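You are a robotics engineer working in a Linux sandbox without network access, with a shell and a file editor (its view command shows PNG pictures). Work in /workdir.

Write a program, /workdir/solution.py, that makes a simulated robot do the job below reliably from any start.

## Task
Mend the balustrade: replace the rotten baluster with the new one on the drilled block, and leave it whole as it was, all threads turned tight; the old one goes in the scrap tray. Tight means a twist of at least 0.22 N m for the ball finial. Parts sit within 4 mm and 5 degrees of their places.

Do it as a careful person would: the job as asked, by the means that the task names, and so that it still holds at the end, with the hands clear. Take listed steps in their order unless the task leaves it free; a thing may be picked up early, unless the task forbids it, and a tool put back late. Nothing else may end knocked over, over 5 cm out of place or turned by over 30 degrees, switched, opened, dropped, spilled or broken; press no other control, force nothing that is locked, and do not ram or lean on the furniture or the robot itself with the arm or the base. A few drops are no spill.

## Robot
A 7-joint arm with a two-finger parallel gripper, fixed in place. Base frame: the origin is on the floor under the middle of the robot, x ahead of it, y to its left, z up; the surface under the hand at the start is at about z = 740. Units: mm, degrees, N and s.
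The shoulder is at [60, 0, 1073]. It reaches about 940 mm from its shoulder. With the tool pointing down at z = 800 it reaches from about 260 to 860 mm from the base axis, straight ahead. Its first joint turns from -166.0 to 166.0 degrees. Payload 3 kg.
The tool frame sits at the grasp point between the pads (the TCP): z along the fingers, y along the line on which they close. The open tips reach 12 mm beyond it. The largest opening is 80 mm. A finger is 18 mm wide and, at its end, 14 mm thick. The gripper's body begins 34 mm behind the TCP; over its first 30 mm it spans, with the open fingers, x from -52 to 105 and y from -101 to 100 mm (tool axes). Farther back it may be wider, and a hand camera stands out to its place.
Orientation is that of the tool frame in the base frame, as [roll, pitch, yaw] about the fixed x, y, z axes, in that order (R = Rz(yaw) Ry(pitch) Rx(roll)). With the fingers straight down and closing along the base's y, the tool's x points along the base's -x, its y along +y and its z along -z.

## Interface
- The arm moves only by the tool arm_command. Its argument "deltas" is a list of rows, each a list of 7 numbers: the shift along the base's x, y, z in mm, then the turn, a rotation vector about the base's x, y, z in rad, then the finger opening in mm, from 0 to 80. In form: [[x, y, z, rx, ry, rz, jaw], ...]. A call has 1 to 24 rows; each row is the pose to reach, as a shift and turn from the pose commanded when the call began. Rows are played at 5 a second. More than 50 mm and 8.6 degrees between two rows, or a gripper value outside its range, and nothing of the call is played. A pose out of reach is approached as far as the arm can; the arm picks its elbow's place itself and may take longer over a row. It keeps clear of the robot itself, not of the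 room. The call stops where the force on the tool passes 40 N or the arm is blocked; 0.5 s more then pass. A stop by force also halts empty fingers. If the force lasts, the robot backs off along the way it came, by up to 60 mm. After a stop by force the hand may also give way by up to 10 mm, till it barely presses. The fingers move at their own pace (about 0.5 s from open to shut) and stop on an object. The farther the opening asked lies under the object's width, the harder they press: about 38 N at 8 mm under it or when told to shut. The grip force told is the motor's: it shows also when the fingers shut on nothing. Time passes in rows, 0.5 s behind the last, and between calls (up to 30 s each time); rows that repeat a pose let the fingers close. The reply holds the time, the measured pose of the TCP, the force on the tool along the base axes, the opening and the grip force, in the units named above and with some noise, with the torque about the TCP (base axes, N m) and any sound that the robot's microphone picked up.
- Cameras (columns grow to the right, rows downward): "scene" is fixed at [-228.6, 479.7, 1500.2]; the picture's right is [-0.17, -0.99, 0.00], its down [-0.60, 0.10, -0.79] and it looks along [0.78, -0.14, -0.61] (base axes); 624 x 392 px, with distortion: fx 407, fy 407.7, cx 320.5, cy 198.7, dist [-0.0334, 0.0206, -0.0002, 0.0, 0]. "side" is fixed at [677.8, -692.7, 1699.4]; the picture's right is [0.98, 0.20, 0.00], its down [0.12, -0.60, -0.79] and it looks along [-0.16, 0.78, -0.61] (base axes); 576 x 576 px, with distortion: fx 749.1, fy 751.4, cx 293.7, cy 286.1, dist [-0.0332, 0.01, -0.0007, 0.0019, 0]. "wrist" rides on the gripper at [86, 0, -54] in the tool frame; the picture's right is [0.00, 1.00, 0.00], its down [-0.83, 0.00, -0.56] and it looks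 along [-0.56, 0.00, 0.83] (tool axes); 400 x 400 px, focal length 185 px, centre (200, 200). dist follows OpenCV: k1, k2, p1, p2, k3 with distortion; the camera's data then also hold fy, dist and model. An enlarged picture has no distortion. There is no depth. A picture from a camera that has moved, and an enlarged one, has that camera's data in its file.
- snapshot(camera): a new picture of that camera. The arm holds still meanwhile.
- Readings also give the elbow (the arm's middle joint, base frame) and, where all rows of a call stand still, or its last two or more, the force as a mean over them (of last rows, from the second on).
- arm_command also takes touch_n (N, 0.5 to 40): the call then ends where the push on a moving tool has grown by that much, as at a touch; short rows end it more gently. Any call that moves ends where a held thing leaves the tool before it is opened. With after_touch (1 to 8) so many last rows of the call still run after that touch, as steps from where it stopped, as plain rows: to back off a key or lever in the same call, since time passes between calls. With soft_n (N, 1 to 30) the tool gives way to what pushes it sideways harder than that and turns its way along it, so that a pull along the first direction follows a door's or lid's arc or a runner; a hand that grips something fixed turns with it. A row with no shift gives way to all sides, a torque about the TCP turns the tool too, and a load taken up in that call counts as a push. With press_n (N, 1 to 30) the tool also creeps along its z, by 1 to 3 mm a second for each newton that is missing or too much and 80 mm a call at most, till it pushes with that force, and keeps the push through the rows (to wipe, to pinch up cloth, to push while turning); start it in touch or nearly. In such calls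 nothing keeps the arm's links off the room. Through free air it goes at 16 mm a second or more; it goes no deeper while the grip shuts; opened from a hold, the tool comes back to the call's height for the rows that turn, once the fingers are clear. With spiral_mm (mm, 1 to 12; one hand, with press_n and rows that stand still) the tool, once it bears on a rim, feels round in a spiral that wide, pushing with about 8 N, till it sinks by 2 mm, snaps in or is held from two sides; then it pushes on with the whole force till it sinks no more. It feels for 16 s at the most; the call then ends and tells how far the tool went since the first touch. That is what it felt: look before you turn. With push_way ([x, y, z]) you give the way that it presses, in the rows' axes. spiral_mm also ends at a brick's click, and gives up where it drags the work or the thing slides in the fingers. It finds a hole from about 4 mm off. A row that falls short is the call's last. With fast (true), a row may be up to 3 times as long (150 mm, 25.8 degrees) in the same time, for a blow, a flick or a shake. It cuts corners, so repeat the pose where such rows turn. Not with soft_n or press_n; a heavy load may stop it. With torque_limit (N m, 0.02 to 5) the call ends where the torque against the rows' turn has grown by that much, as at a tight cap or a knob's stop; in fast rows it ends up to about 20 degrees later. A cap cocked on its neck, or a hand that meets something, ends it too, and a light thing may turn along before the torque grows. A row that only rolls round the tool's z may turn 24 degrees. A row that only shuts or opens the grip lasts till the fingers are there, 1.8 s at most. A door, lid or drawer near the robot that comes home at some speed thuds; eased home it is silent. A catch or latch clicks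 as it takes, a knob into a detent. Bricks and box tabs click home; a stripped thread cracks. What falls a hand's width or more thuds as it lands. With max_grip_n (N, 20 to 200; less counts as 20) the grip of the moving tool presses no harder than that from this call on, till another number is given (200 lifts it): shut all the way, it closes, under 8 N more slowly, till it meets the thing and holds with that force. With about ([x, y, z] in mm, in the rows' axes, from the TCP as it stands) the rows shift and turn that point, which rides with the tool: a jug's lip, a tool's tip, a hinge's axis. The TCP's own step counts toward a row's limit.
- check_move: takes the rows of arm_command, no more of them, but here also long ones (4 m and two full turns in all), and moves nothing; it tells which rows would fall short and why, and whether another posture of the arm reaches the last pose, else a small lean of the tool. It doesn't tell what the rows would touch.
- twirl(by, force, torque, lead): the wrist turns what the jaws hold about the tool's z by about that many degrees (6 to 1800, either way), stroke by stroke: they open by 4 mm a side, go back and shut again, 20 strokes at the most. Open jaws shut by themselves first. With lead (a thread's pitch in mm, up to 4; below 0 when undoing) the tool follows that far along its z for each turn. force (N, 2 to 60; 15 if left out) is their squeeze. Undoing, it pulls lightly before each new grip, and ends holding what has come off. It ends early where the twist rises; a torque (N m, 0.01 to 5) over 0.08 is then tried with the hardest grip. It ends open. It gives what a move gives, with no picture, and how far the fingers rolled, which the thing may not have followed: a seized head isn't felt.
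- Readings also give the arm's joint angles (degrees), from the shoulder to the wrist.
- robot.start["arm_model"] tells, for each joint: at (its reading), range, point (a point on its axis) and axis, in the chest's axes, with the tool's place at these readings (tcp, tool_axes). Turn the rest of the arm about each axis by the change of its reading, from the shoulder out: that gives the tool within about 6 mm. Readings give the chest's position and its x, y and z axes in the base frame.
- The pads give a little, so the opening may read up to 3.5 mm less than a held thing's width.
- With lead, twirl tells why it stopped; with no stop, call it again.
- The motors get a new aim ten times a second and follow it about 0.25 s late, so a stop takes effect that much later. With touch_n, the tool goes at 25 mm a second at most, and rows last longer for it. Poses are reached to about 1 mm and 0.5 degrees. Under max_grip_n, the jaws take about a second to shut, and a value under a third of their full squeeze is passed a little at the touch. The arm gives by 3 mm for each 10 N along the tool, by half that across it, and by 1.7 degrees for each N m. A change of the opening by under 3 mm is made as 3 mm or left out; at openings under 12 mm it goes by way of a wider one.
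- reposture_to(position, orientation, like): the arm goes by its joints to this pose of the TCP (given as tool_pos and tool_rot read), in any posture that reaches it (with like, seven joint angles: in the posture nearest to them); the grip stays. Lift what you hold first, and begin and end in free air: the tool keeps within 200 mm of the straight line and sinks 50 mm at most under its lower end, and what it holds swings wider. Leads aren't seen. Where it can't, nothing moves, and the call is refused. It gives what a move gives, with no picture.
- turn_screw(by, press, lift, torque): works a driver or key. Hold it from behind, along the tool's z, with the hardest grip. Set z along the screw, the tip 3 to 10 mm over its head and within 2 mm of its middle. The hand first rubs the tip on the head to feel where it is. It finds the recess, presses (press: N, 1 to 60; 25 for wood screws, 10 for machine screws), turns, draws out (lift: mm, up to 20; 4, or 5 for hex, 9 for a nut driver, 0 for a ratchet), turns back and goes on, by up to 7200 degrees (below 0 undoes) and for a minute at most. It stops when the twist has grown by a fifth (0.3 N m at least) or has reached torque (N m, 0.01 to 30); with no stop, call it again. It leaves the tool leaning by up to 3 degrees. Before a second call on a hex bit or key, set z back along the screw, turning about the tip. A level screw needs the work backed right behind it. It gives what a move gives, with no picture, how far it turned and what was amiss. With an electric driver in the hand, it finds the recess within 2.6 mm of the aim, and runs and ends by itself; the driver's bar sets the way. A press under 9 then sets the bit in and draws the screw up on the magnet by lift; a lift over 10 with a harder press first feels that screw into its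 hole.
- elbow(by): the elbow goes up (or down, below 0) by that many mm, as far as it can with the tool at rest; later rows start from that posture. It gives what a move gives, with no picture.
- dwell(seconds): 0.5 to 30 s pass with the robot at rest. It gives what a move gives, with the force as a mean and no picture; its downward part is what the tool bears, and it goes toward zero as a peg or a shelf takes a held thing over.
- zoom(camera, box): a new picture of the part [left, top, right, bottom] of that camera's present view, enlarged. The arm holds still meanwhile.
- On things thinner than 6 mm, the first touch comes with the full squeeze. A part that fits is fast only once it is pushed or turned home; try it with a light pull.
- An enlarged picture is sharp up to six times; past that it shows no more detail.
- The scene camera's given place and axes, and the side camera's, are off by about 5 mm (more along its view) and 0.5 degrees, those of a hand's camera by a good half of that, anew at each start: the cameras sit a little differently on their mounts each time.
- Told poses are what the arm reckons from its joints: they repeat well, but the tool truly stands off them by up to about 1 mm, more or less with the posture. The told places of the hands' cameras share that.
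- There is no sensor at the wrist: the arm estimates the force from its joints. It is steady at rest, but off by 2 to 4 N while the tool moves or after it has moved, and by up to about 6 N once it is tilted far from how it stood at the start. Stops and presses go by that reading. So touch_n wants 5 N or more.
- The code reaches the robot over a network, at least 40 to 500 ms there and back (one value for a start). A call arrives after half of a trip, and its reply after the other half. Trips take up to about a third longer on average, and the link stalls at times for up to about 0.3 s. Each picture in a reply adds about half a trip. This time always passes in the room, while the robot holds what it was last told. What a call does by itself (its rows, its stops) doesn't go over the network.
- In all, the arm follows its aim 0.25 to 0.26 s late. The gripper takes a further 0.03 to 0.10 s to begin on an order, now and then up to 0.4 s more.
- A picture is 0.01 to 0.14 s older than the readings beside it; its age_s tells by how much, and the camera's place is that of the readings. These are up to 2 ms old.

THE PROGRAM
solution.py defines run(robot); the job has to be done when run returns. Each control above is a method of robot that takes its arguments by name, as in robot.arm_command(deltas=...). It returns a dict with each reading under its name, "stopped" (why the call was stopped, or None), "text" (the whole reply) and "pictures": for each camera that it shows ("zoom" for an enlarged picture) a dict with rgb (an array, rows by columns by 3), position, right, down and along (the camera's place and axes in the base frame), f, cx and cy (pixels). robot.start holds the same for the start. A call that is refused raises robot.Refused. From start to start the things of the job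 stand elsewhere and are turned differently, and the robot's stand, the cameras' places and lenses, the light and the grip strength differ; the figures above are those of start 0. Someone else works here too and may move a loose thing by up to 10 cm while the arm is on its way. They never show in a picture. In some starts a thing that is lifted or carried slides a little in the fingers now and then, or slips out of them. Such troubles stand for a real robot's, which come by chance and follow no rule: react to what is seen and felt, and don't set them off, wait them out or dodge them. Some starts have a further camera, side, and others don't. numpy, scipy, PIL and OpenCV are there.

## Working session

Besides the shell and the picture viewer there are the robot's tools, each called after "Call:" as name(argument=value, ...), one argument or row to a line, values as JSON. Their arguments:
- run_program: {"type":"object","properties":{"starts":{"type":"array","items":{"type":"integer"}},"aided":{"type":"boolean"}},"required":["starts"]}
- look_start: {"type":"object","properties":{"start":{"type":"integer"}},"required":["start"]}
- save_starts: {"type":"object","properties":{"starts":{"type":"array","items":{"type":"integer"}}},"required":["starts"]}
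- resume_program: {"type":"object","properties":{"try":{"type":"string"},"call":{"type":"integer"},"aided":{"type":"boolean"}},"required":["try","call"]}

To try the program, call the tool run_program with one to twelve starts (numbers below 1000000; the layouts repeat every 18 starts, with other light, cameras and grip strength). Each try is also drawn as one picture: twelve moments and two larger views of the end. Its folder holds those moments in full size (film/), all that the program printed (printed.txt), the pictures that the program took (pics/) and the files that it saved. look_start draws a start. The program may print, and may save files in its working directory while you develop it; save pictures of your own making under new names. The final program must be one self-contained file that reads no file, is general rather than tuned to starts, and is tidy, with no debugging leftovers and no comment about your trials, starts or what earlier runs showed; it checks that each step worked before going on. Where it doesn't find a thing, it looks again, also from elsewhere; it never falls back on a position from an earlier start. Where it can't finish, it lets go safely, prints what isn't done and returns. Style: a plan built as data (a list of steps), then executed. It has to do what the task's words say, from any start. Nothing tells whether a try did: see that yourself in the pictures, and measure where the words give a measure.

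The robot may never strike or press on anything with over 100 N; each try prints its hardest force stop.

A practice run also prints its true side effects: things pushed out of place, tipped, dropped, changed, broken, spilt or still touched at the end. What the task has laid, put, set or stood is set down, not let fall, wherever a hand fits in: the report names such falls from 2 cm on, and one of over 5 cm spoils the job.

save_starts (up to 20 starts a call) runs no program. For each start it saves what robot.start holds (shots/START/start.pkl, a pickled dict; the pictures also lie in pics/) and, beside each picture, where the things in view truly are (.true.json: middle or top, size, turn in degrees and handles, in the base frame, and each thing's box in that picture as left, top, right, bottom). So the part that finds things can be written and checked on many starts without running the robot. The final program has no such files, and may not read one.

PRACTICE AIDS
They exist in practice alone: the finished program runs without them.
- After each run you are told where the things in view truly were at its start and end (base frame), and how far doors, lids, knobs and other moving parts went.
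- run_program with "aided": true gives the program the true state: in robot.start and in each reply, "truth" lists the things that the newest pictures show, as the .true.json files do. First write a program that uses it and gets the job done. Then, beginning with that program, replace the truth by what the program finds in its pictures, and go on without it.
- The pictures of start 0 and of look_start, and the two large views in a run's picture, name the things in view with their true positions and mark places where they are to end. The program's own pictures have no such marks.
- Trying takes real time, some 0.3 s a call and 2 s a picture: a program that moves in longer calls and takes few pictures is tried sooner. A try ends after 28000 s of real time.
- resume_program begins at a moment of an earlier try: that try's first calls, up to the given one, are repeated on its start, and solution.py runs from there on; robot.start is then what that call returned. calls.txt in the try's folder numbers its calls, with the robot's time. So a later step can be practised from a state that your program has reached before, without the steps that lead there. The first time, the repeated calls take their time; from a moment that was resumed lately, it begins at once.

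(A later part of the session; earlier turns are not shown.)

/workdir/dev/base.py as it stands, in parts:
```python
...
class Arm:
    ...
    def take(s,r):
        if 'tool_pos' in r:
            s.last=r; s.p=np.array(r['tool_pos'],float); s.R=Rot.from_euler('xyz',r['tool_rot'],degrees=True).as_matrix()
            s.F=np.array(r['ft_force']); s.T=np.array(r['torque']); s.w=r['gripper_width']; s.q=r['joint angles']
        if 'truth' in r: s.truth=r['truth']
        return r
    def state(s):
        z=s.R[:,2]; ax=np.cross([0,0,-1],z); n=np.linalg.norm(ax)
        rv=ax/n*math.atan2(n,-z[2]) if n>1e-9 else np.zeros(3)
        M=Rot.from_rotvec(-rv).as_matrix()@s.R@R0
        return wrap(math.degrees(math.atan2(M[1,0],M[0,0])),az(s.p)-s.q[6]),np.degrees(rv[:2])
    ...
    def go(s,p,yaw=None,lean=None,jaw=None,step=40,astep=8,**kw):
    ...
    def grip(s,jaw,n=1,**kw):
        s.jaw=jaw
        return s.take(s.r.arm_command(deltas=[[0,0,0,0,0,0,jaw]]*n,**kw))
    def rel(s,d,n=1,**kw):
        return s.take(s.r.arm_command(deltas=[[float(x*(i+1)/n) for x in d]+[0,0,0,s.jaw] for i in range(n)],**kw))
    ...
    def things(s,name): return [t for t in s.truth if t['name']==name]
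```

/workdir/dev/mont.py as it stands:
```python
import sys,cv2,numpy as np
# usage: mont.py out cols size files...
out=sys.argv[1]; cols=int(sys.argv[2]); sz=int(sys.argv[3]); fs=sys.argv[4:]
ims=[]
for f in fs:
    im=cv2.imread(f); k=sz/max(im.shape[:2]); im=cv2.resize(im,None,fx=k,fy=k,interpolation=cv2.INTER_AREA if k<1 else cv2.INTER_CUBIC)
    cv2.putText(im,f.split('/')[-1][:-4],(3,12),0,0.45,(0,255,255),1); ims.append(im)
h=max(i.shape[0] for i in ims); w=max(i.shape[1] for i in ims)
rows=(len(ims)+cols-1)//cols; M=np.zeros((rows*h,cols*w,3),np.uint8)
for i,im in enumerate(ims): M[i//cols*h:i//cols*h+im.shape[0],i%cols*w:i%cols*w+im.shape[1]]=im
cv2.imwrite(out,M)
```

```bash
cd /workdir; tail -5 runs/004_start17/calls.txt; cat > dev/e3.py <<'E'
def extra(r): return [l for l in r['text'].split('\n') if not l.startswith(('tool_','chest','elbow','joint','ft_','torque:','gripper','clock','mean'))]
def run(robot):
    A=Arm(robot); A.jaw=26
    def fin(): 
        t=[t for t in A.things('ball finial') if t['centre'][0]<500][0]; return t['centre'],t['yaw'],t['tilt']
    c=A.p.copy(); y1=A.state()[0]
    c[2]=984; A.go(c,y1,(0,0),step=10)
    for k in range(7):
        A.rel([0,0,-1]); print('dn',A.p,A.F[2],fin()[0][2])
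    tot=0
    def turn(a,n,**kw):
        nonlocal tot
        r=A.take(robot.arm_command(deltas=[[0,0,-1.25*a/360*(i+1)/n,0,0,-math.radians(a*(i+1)/n),26] for i in range(n)],**kw)); tot+=a
        print(tot,A.p[2],A.F[2],A.T[2],round(A.state()[0],1),fin(),extra(r))
    for k in range(7):
        if k==0:
            for j in range(3): turn(90,4)
            z0=A.p[2]; A.rel([0,0,3],2); print('  pull',round(A.p[2]-z0,1),A.F[2]); A.rel([0,0,-3],2)
        else: turn(270,12,torque_limit=0.25)
        c[2]=A.p[2]
        A.grip(46,1); A.go(c,y1,(0,0),46,astep=22); A.grip(26,1)
    for k in range(40):
        turn(10 if abs(A.T[2])<0.2 else 4,2)
        if abs(A.T[2])>1.3: break
E
cat dev/base.py dev/e3.py > solution.py
```

```text
49 205.1 s arm_command
50 206.3 s arm_command
51 207.5 s arm_command
52 207.6 s snapshot
53 207.8 s zoom
```

Call:
resume_program(
  try="004_start17",
  call=51,
  aided=true,
)

```text
start 17: the program ran to its end; ended at 325 s after 80 calls; force stops 0; side effects: grille finial is still touched; picture: runs/005_start17/film.png
truly, at the start (base frame, mm): balustrade sill middle [491.0, 188.0, 846.0], turned -47.0 degrees; baluster middle [435.0, 248.0, 841.0], turned -47.0 degrees; baluster middle [747.0, 67.0, 829.0], turned -26.0 degrees; baluster middle [509.0, 169.0, 841.0], turned -47.0 degrees; baluster middle [546.0, 129.0, 841.0], turned -47.0 degrees; drilled rail middle [491.0, 188.0, 913.0], turned -47.0 degrees; handrail middle [491.0, 188.0, 931.0], turned -47.0 degrees; ball finial middle [398.0, 287.0, 965.0], turned -47.0 degrees; ball finial middle [583.0, 90.0, 965.0], turned -47.0 degrees; rotten baluster middle [472.0, 208.0, 841.0], turned -47.0 degrees; scrap tray top [289.0, 430.0, 744.0],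 turned -45.0 degrees
truly, at the end (base frame, mm): balustrade sill middle [488.0, 191.0, 846.0], turned -51.0 degrees; baluster middle [436.0, 253.0, 841.0], turned -51.0 degrees; baluster middle [747.0, 67.0, 829.0], turned -26.0 degrees; baluster middle [505.0, 170.0, 841.0], turned -51.0 degrees; baluster middle [539.0, 128.0, 841.0], turned -51.0 degrees; drilled rail middle [488.0, 191.0, 913.0], turned -51.0 degrees; handrail middle [488.0, 191.0, 931.0], turned -51.0 degrees; ball finial middle [402.0, 295.0, 965.0], turned -67.0 degrees; ball finial middle [573.0, 86.0, 965.0], turned -51.0 degrees; rotten baluster middle [471.0, 212.0, 841.0], turned -51.0 degrees; scrap tray top [289.0, 430.0, 744.0], turned -45.0 degrees; scrap tray middle [289.0, 430.0, 755.0], turned -45.0 degrees; leaflet middle [582.0, 536.0, 873.0], turned -52.0 degrees
7 0.01 201.3 ([397.0, 287.0, 966.0], -144.0, 0) []
1910 969.9 1.3 0.14 191.2 ([397.0, 287.0, 966.0], -154.0, 0) []
1920 969.8 1.5 -0.04 181.3 ([397.0, 287.0, 966.0], -164.0, 0) []
1930 969.8 -0.3 0.08 171.1 ([397.0, 287.0, 965.0], -174.0, 0) []
1940 969.8 -0.9 -0.06 161.3 ([397.0, 287.0, 965.0], 176.0, 0) []
1950 969.7 0.7 0.09 151.1 ([397.0, 287.0, 965.0], 166.0, 0) []
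1960 969.7 0.3 0.03 141.1 ([397.0, 287.0, 965.0], 156.0, 0) []
1970 969.7 1.9 0.13 131.1 ([398.0, 287.0, 965.0], 146.0, 0) []
1980 969.4 0.5 0.12 121.1 ([398.0, 287.0, 965.0], 136.0, 0) []
1990 969.4 0.7 0.1 111.1 ([398.0, 287.0, 965.0], 126.0, 0) []
2000 969.4 0.5 0.06 100.9 ([398.0, 287.0, 965.0], 116.0, 0) []
2010 969.4 0.5 0.11 91.2 ([398.0, 287.0, 965.0], 106.0, 0) []
2020 969.3 3.1 0.14 81.0 ([398.0, 287.0, 965.0], 96.0, 0) []
2030 969.2 0.8 0.1 71.2 ([397.0, 287.0, 965.0], 86.0, 0) []
2040 969.2 0.7 -0.03 61.0 ([398.0, 287.0, 965.0], 76.0, 0) []
2050 969.2 -0.3 0.1 51.2 ([398.0, 287.0, 965.0], 66.0, 0) []
2060 969.2 -0.1 0.04 41.3 ([398.0, 287.0, 965.0], 56.0, 0) []
2070 969.1 -0.3 0.0 30.9 ([398.0, 287.0, 965.0], 46.0, 0) []
2080 969.1 0.7 -0.02 21.2 ([398.0, 287.0, 965.0], 36.0, 0) []
2090 969.1 -0.5 0.15 11.1 ([398.0, 287.0, 965.0], 26.0, 0) []
2100 969.1 0.8 0.06 1.1 ([398.0, 287.0, 965.0], 16.0, 0) []
2110 969.0 1.0 0.08 -8.8 ([398.0, 287.0, 965.0], 6.0, 0) []
2120 969.0 -0.6 0.04 -18.8 ([398.0, 287.0, 965.0], -4.0, 0) []
2130 969.0 0.6 0.13 -28.9 ([398.0, 287.0, 965.0], -14.0, 0) []
2140 968.9 -0.6 0.07 -38.7 ([398.0, 287.0, 965.0], -24.0, 0) []
2150 968.9 -0.5 0.18 -48.9 ([398.0, 286.0, 965.0], -34.0, 0) []
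2160 968.9 1.7 0.3 -58.7 ([398.0, 287.0, 965.0], -44.0, 0) []
2164 968.9 -0.9 0.44 -62.5 ([398.0, 287.0, 965.0], -47.0, 0) []
2168 968.9 0.8 0.54 -66.2 ([398.0, 287.0, 965.0], -51.0, 0) []
2172 969.0 1.1 0.62 -69.9 ([398.0, 287.0, 965.0], -54.0, 0) []
2176 969.1 0.0 0.57 -74.0 ([398.0, 287.0, 965.0], -57.0, 0) []
2180 969.3 0.9 0.71 -77.7 ([399.0, 288.0, 965.0], -60.0, 0) []
2184 969.4 0.1 0.85 -81.6 ([399.0, 288.0, 965.0], -63.0, 0) []
2188 969.3 1.3 0.69 -85.9 ([399.0, 288.0, 965.0], -64.0, 0) []
2192 969.4 -0.9 0.53 -90.0 ([399.0, 289.0, 965.0], -65.0, 0) []
2196 969.4 1.5 0.39 -93.8 ([399.0, 290.0, 965.0], -65.0, 0) []
2200 969.4 0.9 0.43 -98.2 ([400.0, 291.0, 965.0], -66.0, 0) []
2204 969.2 0.0 0.37 -102.4 ([400.0, 292.0, 965.0], -66.0, 0) []
2208 969.3 1.0 0.18 -106.4 ([401.0, 292.0, 965.0], -66.0, 0) []
2218 969.1 1.2 0.64 -115.9 ([402.0, 295.0, 965.0], -67.0, 0) []
```

```bash
cd /workdir; head -20 runs/005_start17/printed.txt;  d=runs/004_start17/pics; ls $d | tail -4; python3 dev/mont.py dev/m.png 2 400 $(ls $d/*.png | tail -2)
```

```text
dn [397.7 287.1 982.2] 0.8 976.0
dn [397.8 286.9 981.1] 1.5 975.0
dn [397.7 286.9 979.8] 1.3 974.0
dn [397.7 287.1 979. ] 1.6 973.0
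dn [397.5 287.  978.2] 2.1 972.0
dn [397.5 287.  978.2] 1.6 972.0
dn [397.5 287.  978.2] 5.9 972.0
90 977.6 6.4 0.16 120.6 ([398.0, 287.0, 972.0], -127.0, 0) []
180 977.5 6.5 0.15 30.4 ([398.0, 287.0, 972.0], 142.0, 0) []
270 977.0 5.5 0.09 -59.7 ([398.0, 287.0, 971.0], 52.0, 0) []
  pull 0.1 -1.8
540 974.6 0.4 0.1 -60.0 ([397.0, 288.0, 970.0], 141.0, 0) []
810 973.7 -0.7 0.06 -59.4 ([397.0, 287.0, 969.0], -131.0, 0) []
1080 973.0 -0.3 -0.02 -59.4 ([397.0, 287.0, 968.0], -41.0, 0) []
1350 971.4 1.2 0.11 -59.7 ([397.0, 287.0, 967.0], 48.0, 0) []
1620 970.7 1.3 0.04 -59.6 ([397.0, 287.0, 967.0], 137.0, 0) []
1890 970.1 1.1 0.02 -60.0 ([397.0, 287.0, 966.0], -134.0, 0) []
1900 969.9 1.7 0.01 201.3 ([397.0, 287.0, 966.0], -144.0, 0) []
1910 969.9 1.3 0.14 191.2 ([397.0, 287.0, 966.0], -154.0, 0) []
1920 969.8 1.5 -0.04 181.3 ([397.0, 287.0, 966.0], -164.0, 0) []
066_wrist.json
066_wrist.png
067_zoom.json
067_zoom.png
```

View /workdir/dev/m.png

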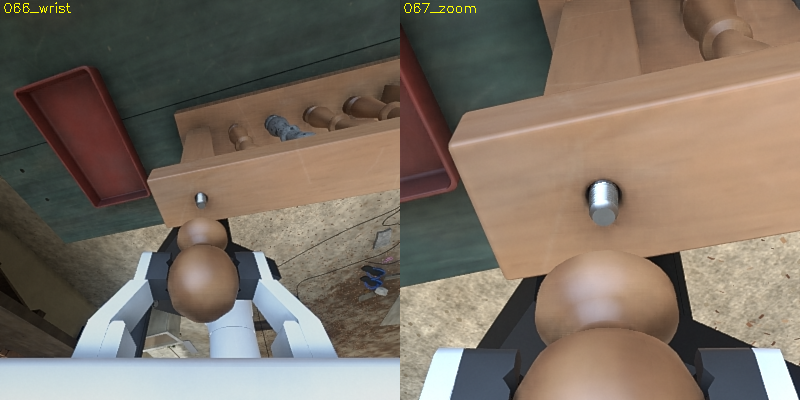

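```bash
cd /workdir; cat > dev/top.py <<'E'
import pickle,cv2,numpy as np,json,glob
def proj(c,P):
    d=P-np.array(c['position']); z=d@np.array(c['along']); x=d@np.array(c['right'])/z; y=d@np.array(c['down'])/z
    k=c.get('dist')
    if k is not None:
        r2=x*x+y*y; g=1+k[0]*r2+k[1]*r2*r2
        x,y=x*g+2*k[2]*x*y+k[3]*(r2+2*x*x), y*g+k[2]*(r2+2*y*y)+2*k[3]*x*y
    u=c['f']*x+c['cx']; v=c.get('fy',c['f'])*y+c['cy']; u[z<=0]=-1e4
    return u,v
ims=[]
for s in range(18):
    st=pickle.load(open(f'shots/{s}/start.pkl','rb'))
    X,Y=np.meshgrid(np.arange(1200,-300,-5.),np.arange(1000,-1000,-5.),indexing='ij'); P=np.stack([X,Y,0*X+740],-1)
    c=st['pictures']['scene']; u,v=proj(c,P)
    im=cv2.remap(c['rgb'],u.astype('f4'),v.astype('f4'),1)[...,::-1].copy()
    px=lambda p:(int((1000-p[1])/5),int((1200-p[0])/5))
    cv2.circle(im,px((60,0)),156,(0,255,255),1); cv2.circle(im,px((60,0)),60,(0,255,255),1)
    for t in json.load(open(f'shots/{s}/pics/000_scene.true.json'))['things']:
        p=t.get('centre',t.get('top')); b=cv2.boxPoints(((0,0),t['size'][:2],t['yaw']))+p[:2]
        cv2.polylines(im,[np.array([px(q) for q in b])],True,(255,0,255),1)
    cv2.putText(im,str(s),(5,20),0,.7,(255,255,255),2); ims.append(im)
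cv2.imwrite('dev/m.png',np.vstack([np.hstack((ims+[0*im]*2)[i*4:i*4+4]) for i in range(5)]))
E
python3 dev/top.py
```

```text
(no output)
```

View /workdir/dev/m.png

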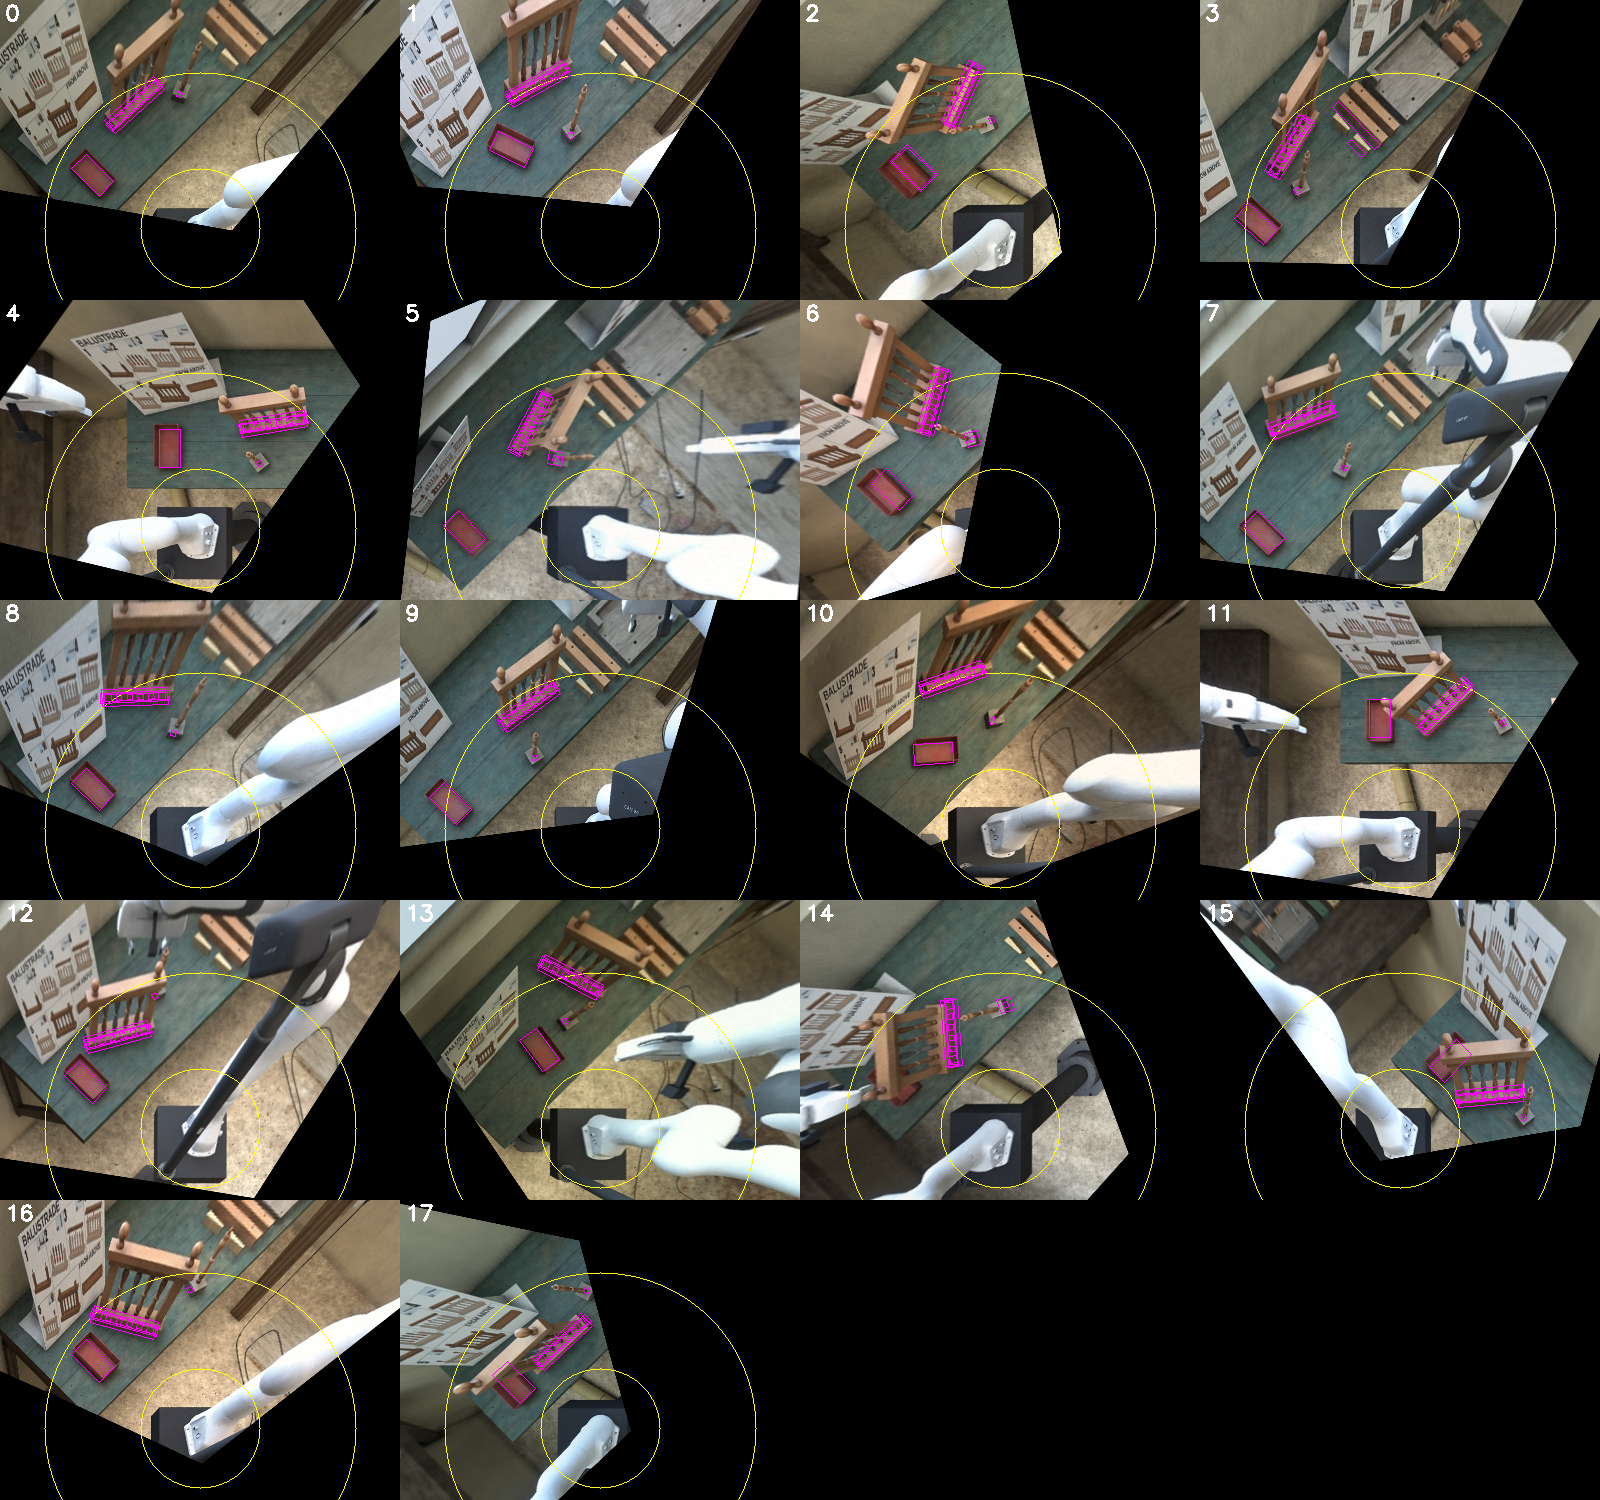

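```bash
cd /workdir; cat > dev/base.py <<'E'
import numpy as np, math, pickle, cv2
from scipy.spatial.transform import Rotation as Rot
R0=np.diag([-1.,1.,-1.])
SH=np.array([60.,0.,1073.])
def ori(yaw,pitch=0.,roll=0.): return Rot.from_euler('ZYX',[yaw,-pitch,roll],degrees=True).as_matrix()@R0
def az(p): return math.degrees(math.atan2(p[1],p[0]-60))
def wrap(a,c=0,per=360): return (a-c+per/2)%per-per/2+c
def dirv(a): return np.array([math.cos(math.radians(a)),math.sin(math.radians(a)),0.])
def stretch(p,R):
    z=R[:,2]; v=np.array(p)-207*z-SH; a=v@z; b=np.linalg.norm(v-a*z)
    return math.hypot(a,b-88)
class Arm:
    def __init__(s,robot):
        s.r=robot; s.take(robot.start); s.jaw=robot.start['gripper_width']; s.sync(); s.n=0
    def sync(s):
        s.cp=s.p.copy(); a=Rot.from_matrix(s.R@R0).as_euler('ZYX',degrees=True); s.ca=np.array([wrap(a[0],az(s.p)-s.q[6]),-a[1],a[2]])
    def take(s,r):
        if 'tool_pos' in r:
            s.last=r; s.p=np.array(r['tool_pos'],float); s.R=Rot.from_euler('xyz',r['tool_rot'],degrees=True).as_matrix()
            s.F=np.array(r['ft_force']); s.T=np.array(r['torque']); s.w=r['gripper_width']; s.q=r['joint angles']
        if 'truth' in r: s.truth=r['truth']
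        return r
    def rows(s,poses,**kw):
        for i in range(0,len(poses),24):
            part=poses[i:i+24]; Rc=ori(*s.ca)
            d=[list(map(float,p-s.cp))+list(map(float,Rot.from_matrix(ori(*a)@Rc.T).as_rotvec()))+[float(j)] for p,a,j in part]
            r=s.take(s.r.arm_command(deltas=d,**kw))
            s.cp,s.ca,s.jaw=np.array(part[-1][0],float),np.array(part[-1][1],float),part[-1][2]
            if r['stopped']:
                print('stopped',r['stopped']); s.sync(); break
        return r
    def go(s,p=None,a=None,jaw=None,step=40,astep=8,**kw):
        p0,a0=s.cp,s.ca; p=p0 if p is None else np.array(p,float); a=a0 if a is None else np.array((list(a)+[0,0])[:3],float); jaw=s.jaw if jaw is None else jaw
        n=max(1,math.ceil(np.linalg.norm(p-p0)/step),math.ceil(np.linalg.norm(a-a0)/astep))
        return s.rows([(p0+(p-p0)*t,a0+(a-a0)*t,jaw) for t in np.arange(1,n+1)/n],**kw)
    def grip(s,jaw,**kw): return s.go(jaw=jaw,**kw)
    def rel(s,d,**kw): return s.go(s.cp+d,**kw)
    def show(s,tag='',*names):
        print(tag,'t',s.last['clock'],'p',s.p,'err',np.round(s.p-s.cp,1),'F',s.F,'T',s.T,'w',s.w,s.last['gripper_force'],s.last.get('sound',''),
          *[(t.get('centre'),t['yaw'],t.get('tilt')) for t in getattr(s,'truth',[]) if t['name'] in names])
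    def things(s,name): return [t for t in s.truth if t['name']==name]
    def pic(s,tag,box=None,camera='wrist'):
        r=s.r.zoom(camera=camera,box=box) if box else s.r.snapshot(camera=camera)
        pic=r['pictures']['zoom' if box else camera]
        pickle.dump(dict(pic=pic,p=s.p,R=s.R,w=s.w,truth=r.get('truth'),camera=camera),open(f'v{s.n:03d}_{tag}.pkl','wb')); s.n+=1
        return pic
    def zoomat(s,tag,P,size):
        c=s.p+s.R@[86,0,-54]; d=s.R.T@(np.array(P)-c); z=d@[-.5625,0,.8268]; u=200+185.2*d[1]/z; v=200+185.2*(d@[-.8268,0,-.5625])/z
        h=min(200,max(33,185.2*size/2/z)); u=np.clip(u,h,400-h); v=np.clip(v,h,400-h)
        return s.pic(tag,[int(u-h),int(v-h),int(u-h)+int(2*h),int(v-h)+int(2*h)])
def turning_plan(c):
    a=az(c); top=c+[0,0,30]
    if stretch(top,ori(a))<=705: return 0,a-105,a+195
    best=None
    for lean in (27,22,17):
        b=max([b for b in range(0,81,5) if stretch(c+[0,0,8],ori(a+b,lean))<=706],default=0)
        if best is None or b>=best[1]: best=lean,b
    return best[0],a-best[1],a+best[1]
def transit(A,p,a,z=1060):
    def cap(q,ang):
        q=np.array([q[0],q[1],z],float)
        while stretch(q,ori(*ang))>706: q-=5*dirv(az(q))
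        return q
    a=(list(a)+[0,0])[:3]
    A.go(cap(A.cp,A.ca)); A.go(cap(p,a),a); A.go(p,a)
E
cat > dev/e4.py <<'E'
def unscrew(A,c):
    lean,lo,hi=turning_plan(c); print('plan',lean,lo,hi); st=22 if lean==0 else 8.4
    mid=az(c)
    A.jaw=60
    transit(A,c-ori(mid,lean)[:,2]*50,(mid,lean)); A.pic('fin'); A.zoomat('finz',c,70)
    A.go(c,(mid,lean),48); A.zoomat('finz',c,70)
    tot=0
    while tot<3000:
        A.go(c+[0,0,1.25*min(tot,2160)/360],(lo,lean),48,astep=st); A.grip(24)
        tot+=hi-lo
        A.go(c+[0,0,1.25*min(tot,2160)/360],(hi,lean),astep=st)
        if lean==0 or tot<700: A.show('stroke %d'%tot,'ball finial')
        if tot>2000:
            z=A.p[2]; A.rel([0,0,2.5]); print('pull',tot,A.p[2]-z)
            if A.p[2]-z>1.2: break
            A.rel([0,0,-2.5])
        A.grip(48)
    A.rel([0,0,15],step=5); A.show('off','ball finial')
    return lean
def run(robot):
    A=Arm(robot)
    sill=A.things('balustrade sill')[0]; fins=[np.array(f['centre'][:2]+[970.5]) for f in A.things('ball finial')]
    S=np.array(sill['centre']); S[2]=0; sy=sill['yaw']; ex=dirv(sy); ey=dirv(sy+90); Z=np.array([0,0,1.])
    nb=[t for t in A.things('baluster') if t['centre'][2]<835][0]['centre']; nb=np.array(nb[:2]+[0.])
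    # geometry views
    A.go(S-ey*170+Z*1010,(sy+90,20)); A.pic('geo'); A.zoomat('geo',S+Z*860,420)
    for x in (-135,-27,54,135):
        for z in (780,850,930): A.zoomat('geo',S+ex*x+Z*z,110)
    transit(A,nb-dirv(az(nb))*70+Z*900,(az(nb),35)); A.pic('bal')
    for z in (765,800,840,880): A.zoomat('bal',nb+Z*z,80)
    A.zoomat('bal',nb+Z*830,200)
    spots=[np.array([430,430,768.5]),np.array([380,520,768.5])]
    for c,s in zip(fins,spots):
        lean=unscrew(A,c)
        transit(A,s+Z*30,(az(s),lean)); A.zoomat('heldfin',A.p,90)
        A.go(s+Z*3); A.rel([0,0,-8],touch_n=5); A.show('set','ball finial'); A.grip(55); A.go(A.cp-A.R[:,2]*50); A.zoomat('stood',s,90); A.show('left','ball finial')
E
cat dev/base.py dev/e4.py > solution.py
```

```text
(no output)
```

Call:
run_program(
  starts=[7],
  aided=true,
)

```text
start 7: the program ran to its end; ended at 266 s after 138 calls; force stops 0; side effects: none; picture: runs/006_start7/film.png
truly, at the start (base frame, mm): balustrade sill middle [600.0, 488.0, 846.0], turned -70.0 degrees; baluster middle [573.0, 565.0, 841.0], turned -70.0 degrees; baluster middle [358.0, 276.0, 829.0], turned -29.0 degrees; baluster middle [609.0, 463.0, 841.0], turned -70.0 degrees; baluster middle [627.0, 412.0, 841.0], turned -70.0 degrees; drilled rail middle [600.0, 488.0, 913.0], turned -70.0 degrees; handrail middle [600.0, 488.0, 931.0], turned -70.0 degrees; ball finial middle [555.0, 615.0, 965.0], turned -70.0 degrees; ball finial middle [645.0, 361.0, 965.0], turned -70.0 degrees; rotten baluster middle [591.0, 514.0, 841.0], turned -70.0 degrees; scrap tray top [41.0, 677.0, 744.0], turned -45.0 degrees
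truly, at the end (base frame, mm): balustrade sill middle [600.0, 488.0, 846.0], turned -70.0 degrees; baluster middle [573.0, 565.0, 841.0], turned -70.0 degrees; baluster middle [358.0, 276.0, 829.0], turned -29.0 degrees; baluster middle [609.0, 463.0, 841.0], turned -70.0 degrees; baluster middle [627.0, 412.0, 841.0], turned -70.0 degrees; drilled rail middle [600.0, 488.0, 913.0], turned -70.0 degrees; handrail middle [600.0, 488.0, 931.0], turned -70.0 degrees; ball finial middle [555.0, 615.0, 965.0], turned -70.0 degrees; ball finial middle [645.0, 361.0, 965.0], turned -70.0 degrees; rotten baluster middle [591.0, 514.0, 841.0], turned -70.0 degrees; scrap tray top [41.0, 677.0, 744.0], turned -45.0 degrees; drilled block middle [358.0, 276.0, 752.0], turned -29.0 degrees; leaflet middle [327.0, 879.0, 873.0], turned -41.0 degrees; scrap tray middle [41.0, 677.0, 755.0], turned -45.0 degrees
], -70.0, 0) ([645.0, 361.0, 965.0], -70.0, 0)
pull 2080.0 2.0
off t 171.2 p [ 541.7  600.2 1134.7] err [-13.3 -14.8 139.5] F [-0.1 -0.7 -0.2] T [0.31 0.13 0.04] w 24.0 0.0  ([555.0, 615.0, 965.0], -70.0, 0) ([645.0, 361.0, 965.0], -70.0, 0)
set t 179.8 p [421.1 421.8 858.9] err [-8.9 -8.2 95.4] F [-0.7 -0.3  0. ] T [ 0.03 -0.12  0.17] w 24.0 0.1  ([555.0, 615.0, 965.0], -70.0, 0) ([645.0, 361.0, 965.0], -70.0, 0)
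left t 182.0 p [411.8 410.1 906.3] err [-8.4 -9.2 94.9] F [-0.2 -0.9 -0.7] T [ 0.16  0.09 -0.02] w 55.2 0.1  ([555.0, 615.0, 965.0], -70.0, 0) ([645.0, 361.0, 965.0], -70.0, 0)
plan 0 -73.32151283498845 226.67848716501155
stroke 300 t 195.8 p [ 636.4  352.5 1067.4] err [-8.6 -8.5 95.9] F [-0.1 -1.   0.2] T [ 0.12 -0.02  0.06] w 24.0 0.1  ([555.0, 615.0, 965.0], -70.0, 0) ([645.0, 361.0, 965.0], -70.0, 0)
stroke 600 t 205.0 p [ 636.5  352.5 1068.2] err [-8.5 -8.5 95.6] F [ 1.1 -1.3  0.8] T [-0.06  0.32  0.04] w 24.0 0.0  ([555.0, 615.0, 965.0], -70.0, 0) ([645.0, 361.0, 965.0], -70.0, 0)
stroke 900 t 214.3 p [ 635.9  352.8 1069.1] err [-9.1 -8.2 95.5] F [ 0.2 -1.2  0.6] T [ 0.2  -0.11  0.09] w 24.0 0.1  ([555.0, 615.0, 965.0], -70.0, 0) ([645.0, 361.0, 965.0], -70.0, 0)
stroke 1200 t 223.6 p [ 636.5  353.2 1069.8] err [-8.5 -7.8 95.1] F [ 0.9 -0.3  0.5] T [-0.14  0.18  0.05] w 24.0 0.1  ([555.0, 615.0, 965.0], -70.0, 0) ([645.0, 361.0, 965.0], -70.0, 0)
stroke 1500 t 232.8 p [ 636.3  352.9 1071.3] err [-8.7 -8.1 95.6] F [-0.4 -0.3  0.2] T [0.05 0.06 0.28] w 24.0 0.2  ([555.0, 615.0, 965.0], -70.0, 0) ([645.0, 361.0, 965.0], -70.0, 0)
stroke 1800 t 242.0 p [ 636.5  352.8 1072.4] err [-8.5 -8.2 95.7] F [-0.6 -0.1  0. ] T [-0.05 -0.14 -0.22] w 24.0 0.0  ([555.0, 615.0, 965.0], -70.0, 0) ([645.0, 361.0, 965.0], -70.0, 0)
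stroke 2100 t 251.2 p [ 636.9  352.8 1073.1] err [-8.1 -8.2 95.3] F [ 0.7 -1.6  0.3] T [ 0.23  0.05 -0.01] w 24.0 0.0  ([555.0, 615.0, 965.0], -70.0, 0) ([645.0, 361.0, 965.0], -70.0, 0)
pull 2100.0 2.1000000000001364
off t 253.4 p [ 636.1  352.7 1090.1] err [-8.9 -8.3 94.8] F [ 0.4 -0.5  0. ] T [0.15 0.02 0.17] w 24.0 0.1  ([555.0, 615.0, 965.0], -70.0, 0) ([645.0, 361.0, 965.0], -70.0, 0)
set t 263.9 p [371.  511.8 858.7] err [-9.  -8.2 95.2] F [-0.5  0.7  0.1] T [-0.06 -0.08  0.08] w 24.0 0.1  ([555.0, 615.0, 965.0], -70.0, 0) ([645.0, 361.0, 965.0], -70.0, 0)
left t 266.1 p [371.  511.9 908.9] err [-8.8 -8.4 95.4] F [ 0.4 -0.3 -0.9] T [0.05 0.07 0.12] w 55.2 0.1  ([555.0, 615.0, 965.0], -70.0, 0) ([645.0, 361.0, 965.0], -70.0, 0)
```

```bash
cd /workdir; d=$(ls -d runs/* | tail -1); ls $d | tr '\n' ' '; head -8 $d/printed.txt; tail -2 $d/calls.txt
```

```text
calls.txt film film.png pics printed.txt solution.py v000_geo.pkl v001_geo.pkl v002_geo.pkl v003_geo.pkl v004_geo.pkl v005_geo.pkl v006_geo.pkl v007_geo.pkl v008_geo.pkl v009_geo.pkl v010_geo.pkl v011_geo.pkl v012_geo.pkl v013_geo.pkl v014_bal.pkl v015_bal.pkl v016_bal.pkl v017_bal.pkl v018_bal.pkl v019_bal.pkl v020_fin.pkl v021_finz.pkl v022_finz.pkl v023_heldfin.pkl v024_stood.pkl v025_fin.pkl v026_finz.pkl v027_finz.pkl v028_heldfin.pkl v029_stood.pkl plan 17 -28.829824904970394 131.1701750950296
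stroke 160 t 32.0 p [ 553.8  613.8 1128.1] err [ -1.2  -1.2 157. ] F [-0.3 -1.3  0.6] T [ 0.18  0.22 -0.04] w 24.0 0.1  ([555.0, 615.0, 965.0], -70.0, 0) ([645.0, 361.0, 965.0], -70.0, 0)
stroke 320 t 42.6 p [ 551.8  611.1 1127.2] err [ -3.2  -3.9 155.6] F [-1.4 -0.4 -0.1] T [ 0.14  0.08 -0.08] w 24.0 0.0  ([555.0, 615.0, 965.0], -70.0, 0) ([645.0, 361.0, 965.0], -70.0, 0)
stroke 480 t 53.7 p [ 549.7  610.  1127.1] err [ -5.3  -5.  154.9] F [ 0.2 -0.4  0. ] T [ 0.12  0.34 -0.03] w 24.0 0.1  ([555.0, 615.0, 965.0], -70.0, 0) ([645.0, 361.0, 965.0], -70.0, 0)
stroke 640 t 65.1 p [ 548.2  606.7 1127.2] err [ -6.8  -8.3 154.5] F [ 0.1 -1.5  0.5] T [0.14 0.19 0.1 ] w 24.0 0.1  ([555.0, 615.0, 965.0], -70.0, 0) ([645.0, 361.0, 965.0], -70.0, 0)
pull 2080.0 2.0
off t 171.2 p [ 541.7  600.2 1134.7] err [-13.3 -14.8 139.5] F [-0.1 -0.7 -0.2] T [0.31 0.13 0.04] w 24.0 0.0  ([555.0, 615.0, 965.0], -70.0, 0) ([645.0, 361.0, 965.0], -70.0, 0)
set t 179.8 p [421.1 421.8 858.9] err [-8.9 -8.2 95.4] F [-0.7 -0.3  0. ] T [ 0.03 -0.12  0.17] w 24.0 0.1  ([555.0, 615.0, 965.0], -70.0, 0) ([645.0, 361.0, 965.0], -70.0, 0)
137 266.1 s arm_command
138 266.2 s zoom
```

```bash
cd /workdir; python3 - <<'E'
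import pickle,glob,numpy as np
for f in sorted(glob.glob('runs/006_start7/v*.pkl')):
    if f.split('/')[-1][:4] in('v000','v001','v014','v020','v021','v022','v023'):
        d=pickle.load(open(f,'rb')); print(f[-14:],d['p'],np.round(d['R'][:,2],2))
E
head -30 runs/006_start7/calls.txt | tr '\n' ';'; cat dev/base.py | head -5
```

```text
7/v000_geo.pkl [ 439.9  429.9 1009.6] [ 0.32  0.12 -0.94]
7/v001_geo.pkl [ 439.9  429.9 1009.6] [ 0.32  0.12 -0.94]
7/v014_bal.pkl [ 306.6  229.  1058.3] [ 0.42  0.39 -0.82]
7/v020_fin.pkl [ 545.9  604.2 1176.2] [ 0.18  0.23 -0.96]
/v021_finz.pkl [ 545.9  604.2 1176.2] [ 0.18  0.23 -0.96]
/v022_finz.pkl [ 555.   615.4 1129.6] [ 0.18  0.23 -0.96]
23_heldfin.pkl [420.6 421.5 894.3] [ 0.2   0.21 -0.96]
1 3.2 s arm_command;2 3.4 s snapshot;3 3.8 s zoom;4 4.1 s zoom;5 4.4 s zoom;6 4.7 s zoom;7 5.0 s zoom;8 5.3 s zoom;9 5.6 s zoom;10 5.9 s zoom;11 6.2 s zoom;12 6.5 s zoom;13 6.8 s zoom;14 7.1 s zoom;15 7.4 s zoom;16 8.6 s arm_command;17 12.4 s arm_command;18 13.3 s arm_command;19 13.5 s snapshot;20 13.8 s zoom;21 14.1 s zoom;22 14.4 s zoom;23 14.7 s zoom;24 15.0 s zoom;25 16.7 s arm_command;26 20.9 s arm_command;27 22.1 s arm_command;28 22.3 s snapshot;29 22.6 s zoom;30 23.8 s arm_command;import numpy as np, math, pickle, cv2
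from scipy.spatial.transform import Rotation as Rot
R0=np.diag([-1.,1.,-1.])
SH=np.array([60.,0.,1073.])
def ori(yaw,pitch=0.,roll=0.): return Rot.from_euler('ZYX',[yaw,-pitch,roll],degrees=True).as_matrix()@R0
```

```bash
cd /workdir; python3 - <<'E'
s=open('dev/base.py').read()
s=s.replace("""            if r['stopped']:
                print('stopped',r['stopped']); s.sync(); break""","""            if r['stopped'] or np.linalg.norm(s.p-s.cp)>6:
                print('stopped',r['stopped'],np.round(s.p-s.cp,1),extra(r)); s.sync(); break""")
s=s.replace("class Arm:","""def extra(r): return [l for l in r['text'].split('\\n') if not l.startswith(('tool_','chest','elbow','joint','ft_','torque:','gripper','clock','mean'))]
class Arm:""")
open('dev/base.py','w').write(s)
s=open('dev/e4.py').read()
s=s.replace("transit(A,nb-dirv(az(nb))*70+Z*900,(az(nb),35)); A.pic('bal')","transit(A,nb+dirv(az(nb)+90)*-70+Z*900,(az(nb)+90,30)); A.pic('bal')")
s=s.replace("if lean==0 or tot<700: A.show","if tot<700: A.show")
open('dev/e4.py','w').write(s)
E
cat dev/base.py dev/e4.py > solution.py
```

```text
(no output)
```

Call:
run_program(
  starts=[7],
  aided=true,
)

```text
start 7: the program ran to its end; ended at 295 s after 150 calls; force stops 0; side effects: none; picture: runs/007_start7/film.png
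truly, at the start (base frame, mm): balustrade sill middle [600.0, 488.0, 846.0], turned -70.0 degrees; baluster middle [573.0, 565.0, 841.0], turned -70.0 degrees; baluster middle [358.0, 276.0, 829.0], turned -29.0 degrees; baluster middle [609.0, 463.0, 841.0], turned -70.0 degrees; baluster middle [627.0, 412.0, 841.0], turned -70.0 degrees; drilled rail middle [600.0, 488.0, 913.0], turned -70.0 degrees; handrail middle [600.0, 488.0, 931.0], turned -70.0 degrees; ball finial middle [555.0, 615.0, 965.0], turned -70.0 degrees; ball finial middle [645.0, 361.0, 965.0], turned -70.0 degrees; rotten baluster middle [591.0, 514.0, 841.0], turned -70.0 degrees; scrap tray top [41.0, 677.0, 744.0], turned -45.0 degrees
truly, at the end (base frame, mm): balustrade sill middle [600.0, 487.0, 846.0], turned -71.0 degrees; baluster middle [574.0, 564.0, 841.0], turned -71.0 degrees; baluster middle [358.0, 276.0, 829.0], turned -29.0 degrees; baluster middle [610.0, 462.0, 841.0], turned -71.0 degrees; baluster middle [627.0, 411.0, 841.0], turned -71.0 degrees; drilled rail middle [601.0, 487.0, 913.0], turned -71.0 degrees; handrail middle [601.0, 487.0, 931.0], turned -71.0 degrees; ball finial middle [435.0, 433.0, 763.0], turned -76.0 degrees; ball finial middle [381.0, 518.0, 763.0], turned 2.0 degrees; rotten baluster middle [592.0, 513.0, 841.0], turned -71.0 degrees; scrap tray top [41.0, 677.0, 744.0], turned -45.0 degrees; drilled block middle [358.0, 276.0, 752.0], turned -29.0 degrees; leaflet middle [327.0, 879.0, 873.0], turned -41.0 degrees; scrap tray middle [41.0, 677.0, 755.0], turned -45.0 degrees
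)
stroke 640 t 68.4 p [553.8 615.8 973.1] err [-1.2  0.8  0.4] F [-3.5 -1.7  1.7] T [ 0.07 -0.05 -0.06] w 32.4 32.8  ([554.0, 615.0, 967.0], -152.0, 0) ([644.0, 360.0, 965.0], -70.0, 0)
pull 2080.0 0.0
pull 2240.0 1.2999999999999545
off t 189.2 p [554.9 615.1 995.6] err [-0.1  0.1  0.1] F [-0.3 -0.2 -0.5] T [ 0.05  0.07 -0.02] w 32.8 30.4  ([555.0, 614.0, 989.0], 7.0, 0) ([643.0, 360.0, 965.0], -71.0, 0)
stopped stopped in row 1: the arm was blocked (hand on something outside); the commanded pose is now the measured one [3.3 4.5 9.7] ['the wrist leant on something, up to 42 N', 'hardest press of base, trunk or arm so far: 40 N', 'stops so far: 1', 'stopped in row 1: the arm was blocked (hand on something outside); the commanded pose is now the measured one']
set t 197.7 p [433.3 434.5 773.2] err [0. 0. 0.] F [-0.5  0.4 -0.4] T [-0.1   0.    0.14] w 32.8 30.6  ([434.0, 434.0, 766.0], -76.0, 1) ([643.0, 360.0, 965.0], -71.0, 0)
left t 199.9 p [422.4 421.7 820.1] err [-0.8 -1.2 -0.7] F [-0.2  0.  -1. ] T [0.11 0.2  0.03] w 54.4 0.1  ([435.0, 433.0, 763.0], -76.0, 0) ([643.0, 360.0, 965.0], -71.0, 0)
plan 0 -73.32151283498845 226.67848716501155
stroke 300 t 213.4 p [644.2 360.7 971.4] err [-0.8 -0.3 -0.1] F [-1.2 -1.1  2. ] T [ 0.   -0.03  0.09] w 33.6 36.9  ([435.0, 433.0, 763.0], -76.0, 0) ([645.0, 360.0, 966.0], -130.0, 0)
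stroke 600 t 222.6 p [644.  360.7 971.9] err [-1.  -0.3 -0.7] F [-1.8 -1.1  0.1] T [-0.02  0.07  0.11] w 33.6 34.3  ([435.0, 433.0, 763.0], -76.0, 0) ([645.0, 360.0, 967.0], 170.0, 0)
pull 2100.0 0.10000000000002274
pull 2400.0 2.199999999999932
off t 282.1 p [644.9 360.6 993.8] err [-0.1 -0.4 -1.7] F [ 0.4 -0.2  0.1] T [0.   0.04 0.15] w 34.0 37.0  ([435.0, 433.0, 763.0], -76.0, 0) ([645.0, 360.0, 990.0], 171.0, 0)
stopped stopped in row 1: the force on the tool changed by as much as was asked; the commanded pose now lies on the row's line, as far along as the tool got [ 0.  -1.   3.4] ['hardest press of base, trunk or arm so far: 40 N', 'stops so far: 1', "stopped in row 1: the force on the tool changed by as much as was asked; the commanded pose now lies on the row's line, as far along as the tool got"]
set t 292.8 p [380.  519.  766.9] err [0. 0. 0.] F [ 0.2 -1.2  1.5] T [0.17 0.06 0.02] w 34.0 36.7  ([435.0, 433.0, 763.0], -76.0, 0) ([381.0, 518.0, 763.0], 2.0, 0)
left t 295.0 p [380.1 518.8 816.5] err [-0.  -0.2 -0.4] F [ 1.  -0.2  0.9] T [0.07 0.22 0.09] w 54.8 0.0  ([435.0, 433.0, 763.0], -76.0, 0) ([381.0, 518.0, 763.0], 2.0, 0)
```

```bash
cd /workdir; d=$(ls -d runs/* | tail -1); echo $d; head -4 $d/printed.txt; tail -1 $d/calls.txt
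```

```text
runs/007_start7
plan 17 -28.829824904970394 131.1701750950296
stroke 160 t 33.5 p [554.  615.7 971.3] err [-1.   0.7  0.2] F [-4.5 -1.   2.4] T [ 0.  -0.1 -0.2] w 32.4 30.5  ([554.0, 615.0, 965.0], 89.0, 0) ([645.0, 361.0, 965.0], -70.0, 0)
stroke 320 t 45.2 p [554.  616.1 971.7] err [-1.   1.1  0.1] F [-2.8  1.2  0.1] T [-0.12  0.18  0.06] w 32.8 31.9  ([555.0, 615.0, 966.0], -111.0, 0) ([645.0, 361.0, 965.0], -70.0, 0)
stroke 480 t 56.8 p [553.5 615.8 972.4] err [-1.5  0.8  0.2] F [-3.4  0.   1.2] T [0.11 0.27 0.03] w 32.8 32.6  ([554.0, 615.0, 966.0], 49.0, 0) ([645.0, 361.0, 965.0], -70.0, 0)
150 295.2 s zoom
```

```bash
cd /workdir; awk '$2>188 && $2<201' runs/007_start7/calls.txt | tr '\n' ';'; ls runs/007_start7/film; cat > dev/vm.py <<'E'
import sys,cv2,numpy as np,pickle
out=sys.argv[1]; cols=int(sys.argv[2]); sz=int(sys.argv[3]); fs=sys.argv[4:]
ims=[]
for f in fs:
    im=pickle.load(open(f,'rb'))['pic']['rgb'][...,::-1].copy() if f.endswith('pkl') else cv2.imread(f)
    k=sz/max(im.shape[:2]); im=cv2.resize(im,None,fx=k,fy=k,interpolation=cv2.INTER_AREA if k<1 else cv2.INTER_CUBIC)
    cv2.putText(im,f.split('/')[-1][:-4],(3,12),0,0.45,(0,255,255),1); ims.append(im)
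h=max(i.shape[0] for i in ims); w=max(i.shape[1] for i in ims)
rows=(len(ims)+cols-1)//cols; M=np.zeros((rows*h,cols*w,3),np.uint8)
for i,im in enumerate(ims): M[i//cols*h:i//cols*h+im.shape[0],i%cols*w:i%cols*w+im.shape[1]]=im
cv2.imwrite(out,M)
E
d=runs/007_start7; python3 dev/vm.py dev/m.png 4 330 $d/v001* $d/v002* $d/v005* $d/v006* $d/v004* $d/v019* $d/v015* $d/v018* $d/v021* $d/v022* $d/v023* $d/v024*
```

```text
90 189.2 s arm_command;91 190.3 s arm_command;92 193.2 s arm_command;93 195.3 s arm_command;94 195.5 s zoom;95 196.5 s arm_command;96 197.7 s arm_command;97 198.8 s arm_command;98 199.9 s arm_command;99 200.1 s zoom;00_0s.png
01_21s.png
02_39s.png
03_63s.png
04_80s.png
05_98s.png
06_115s.png
07_140s.png
08_174s.png
09_223s.png
10_264s.png
11_295s.png
```

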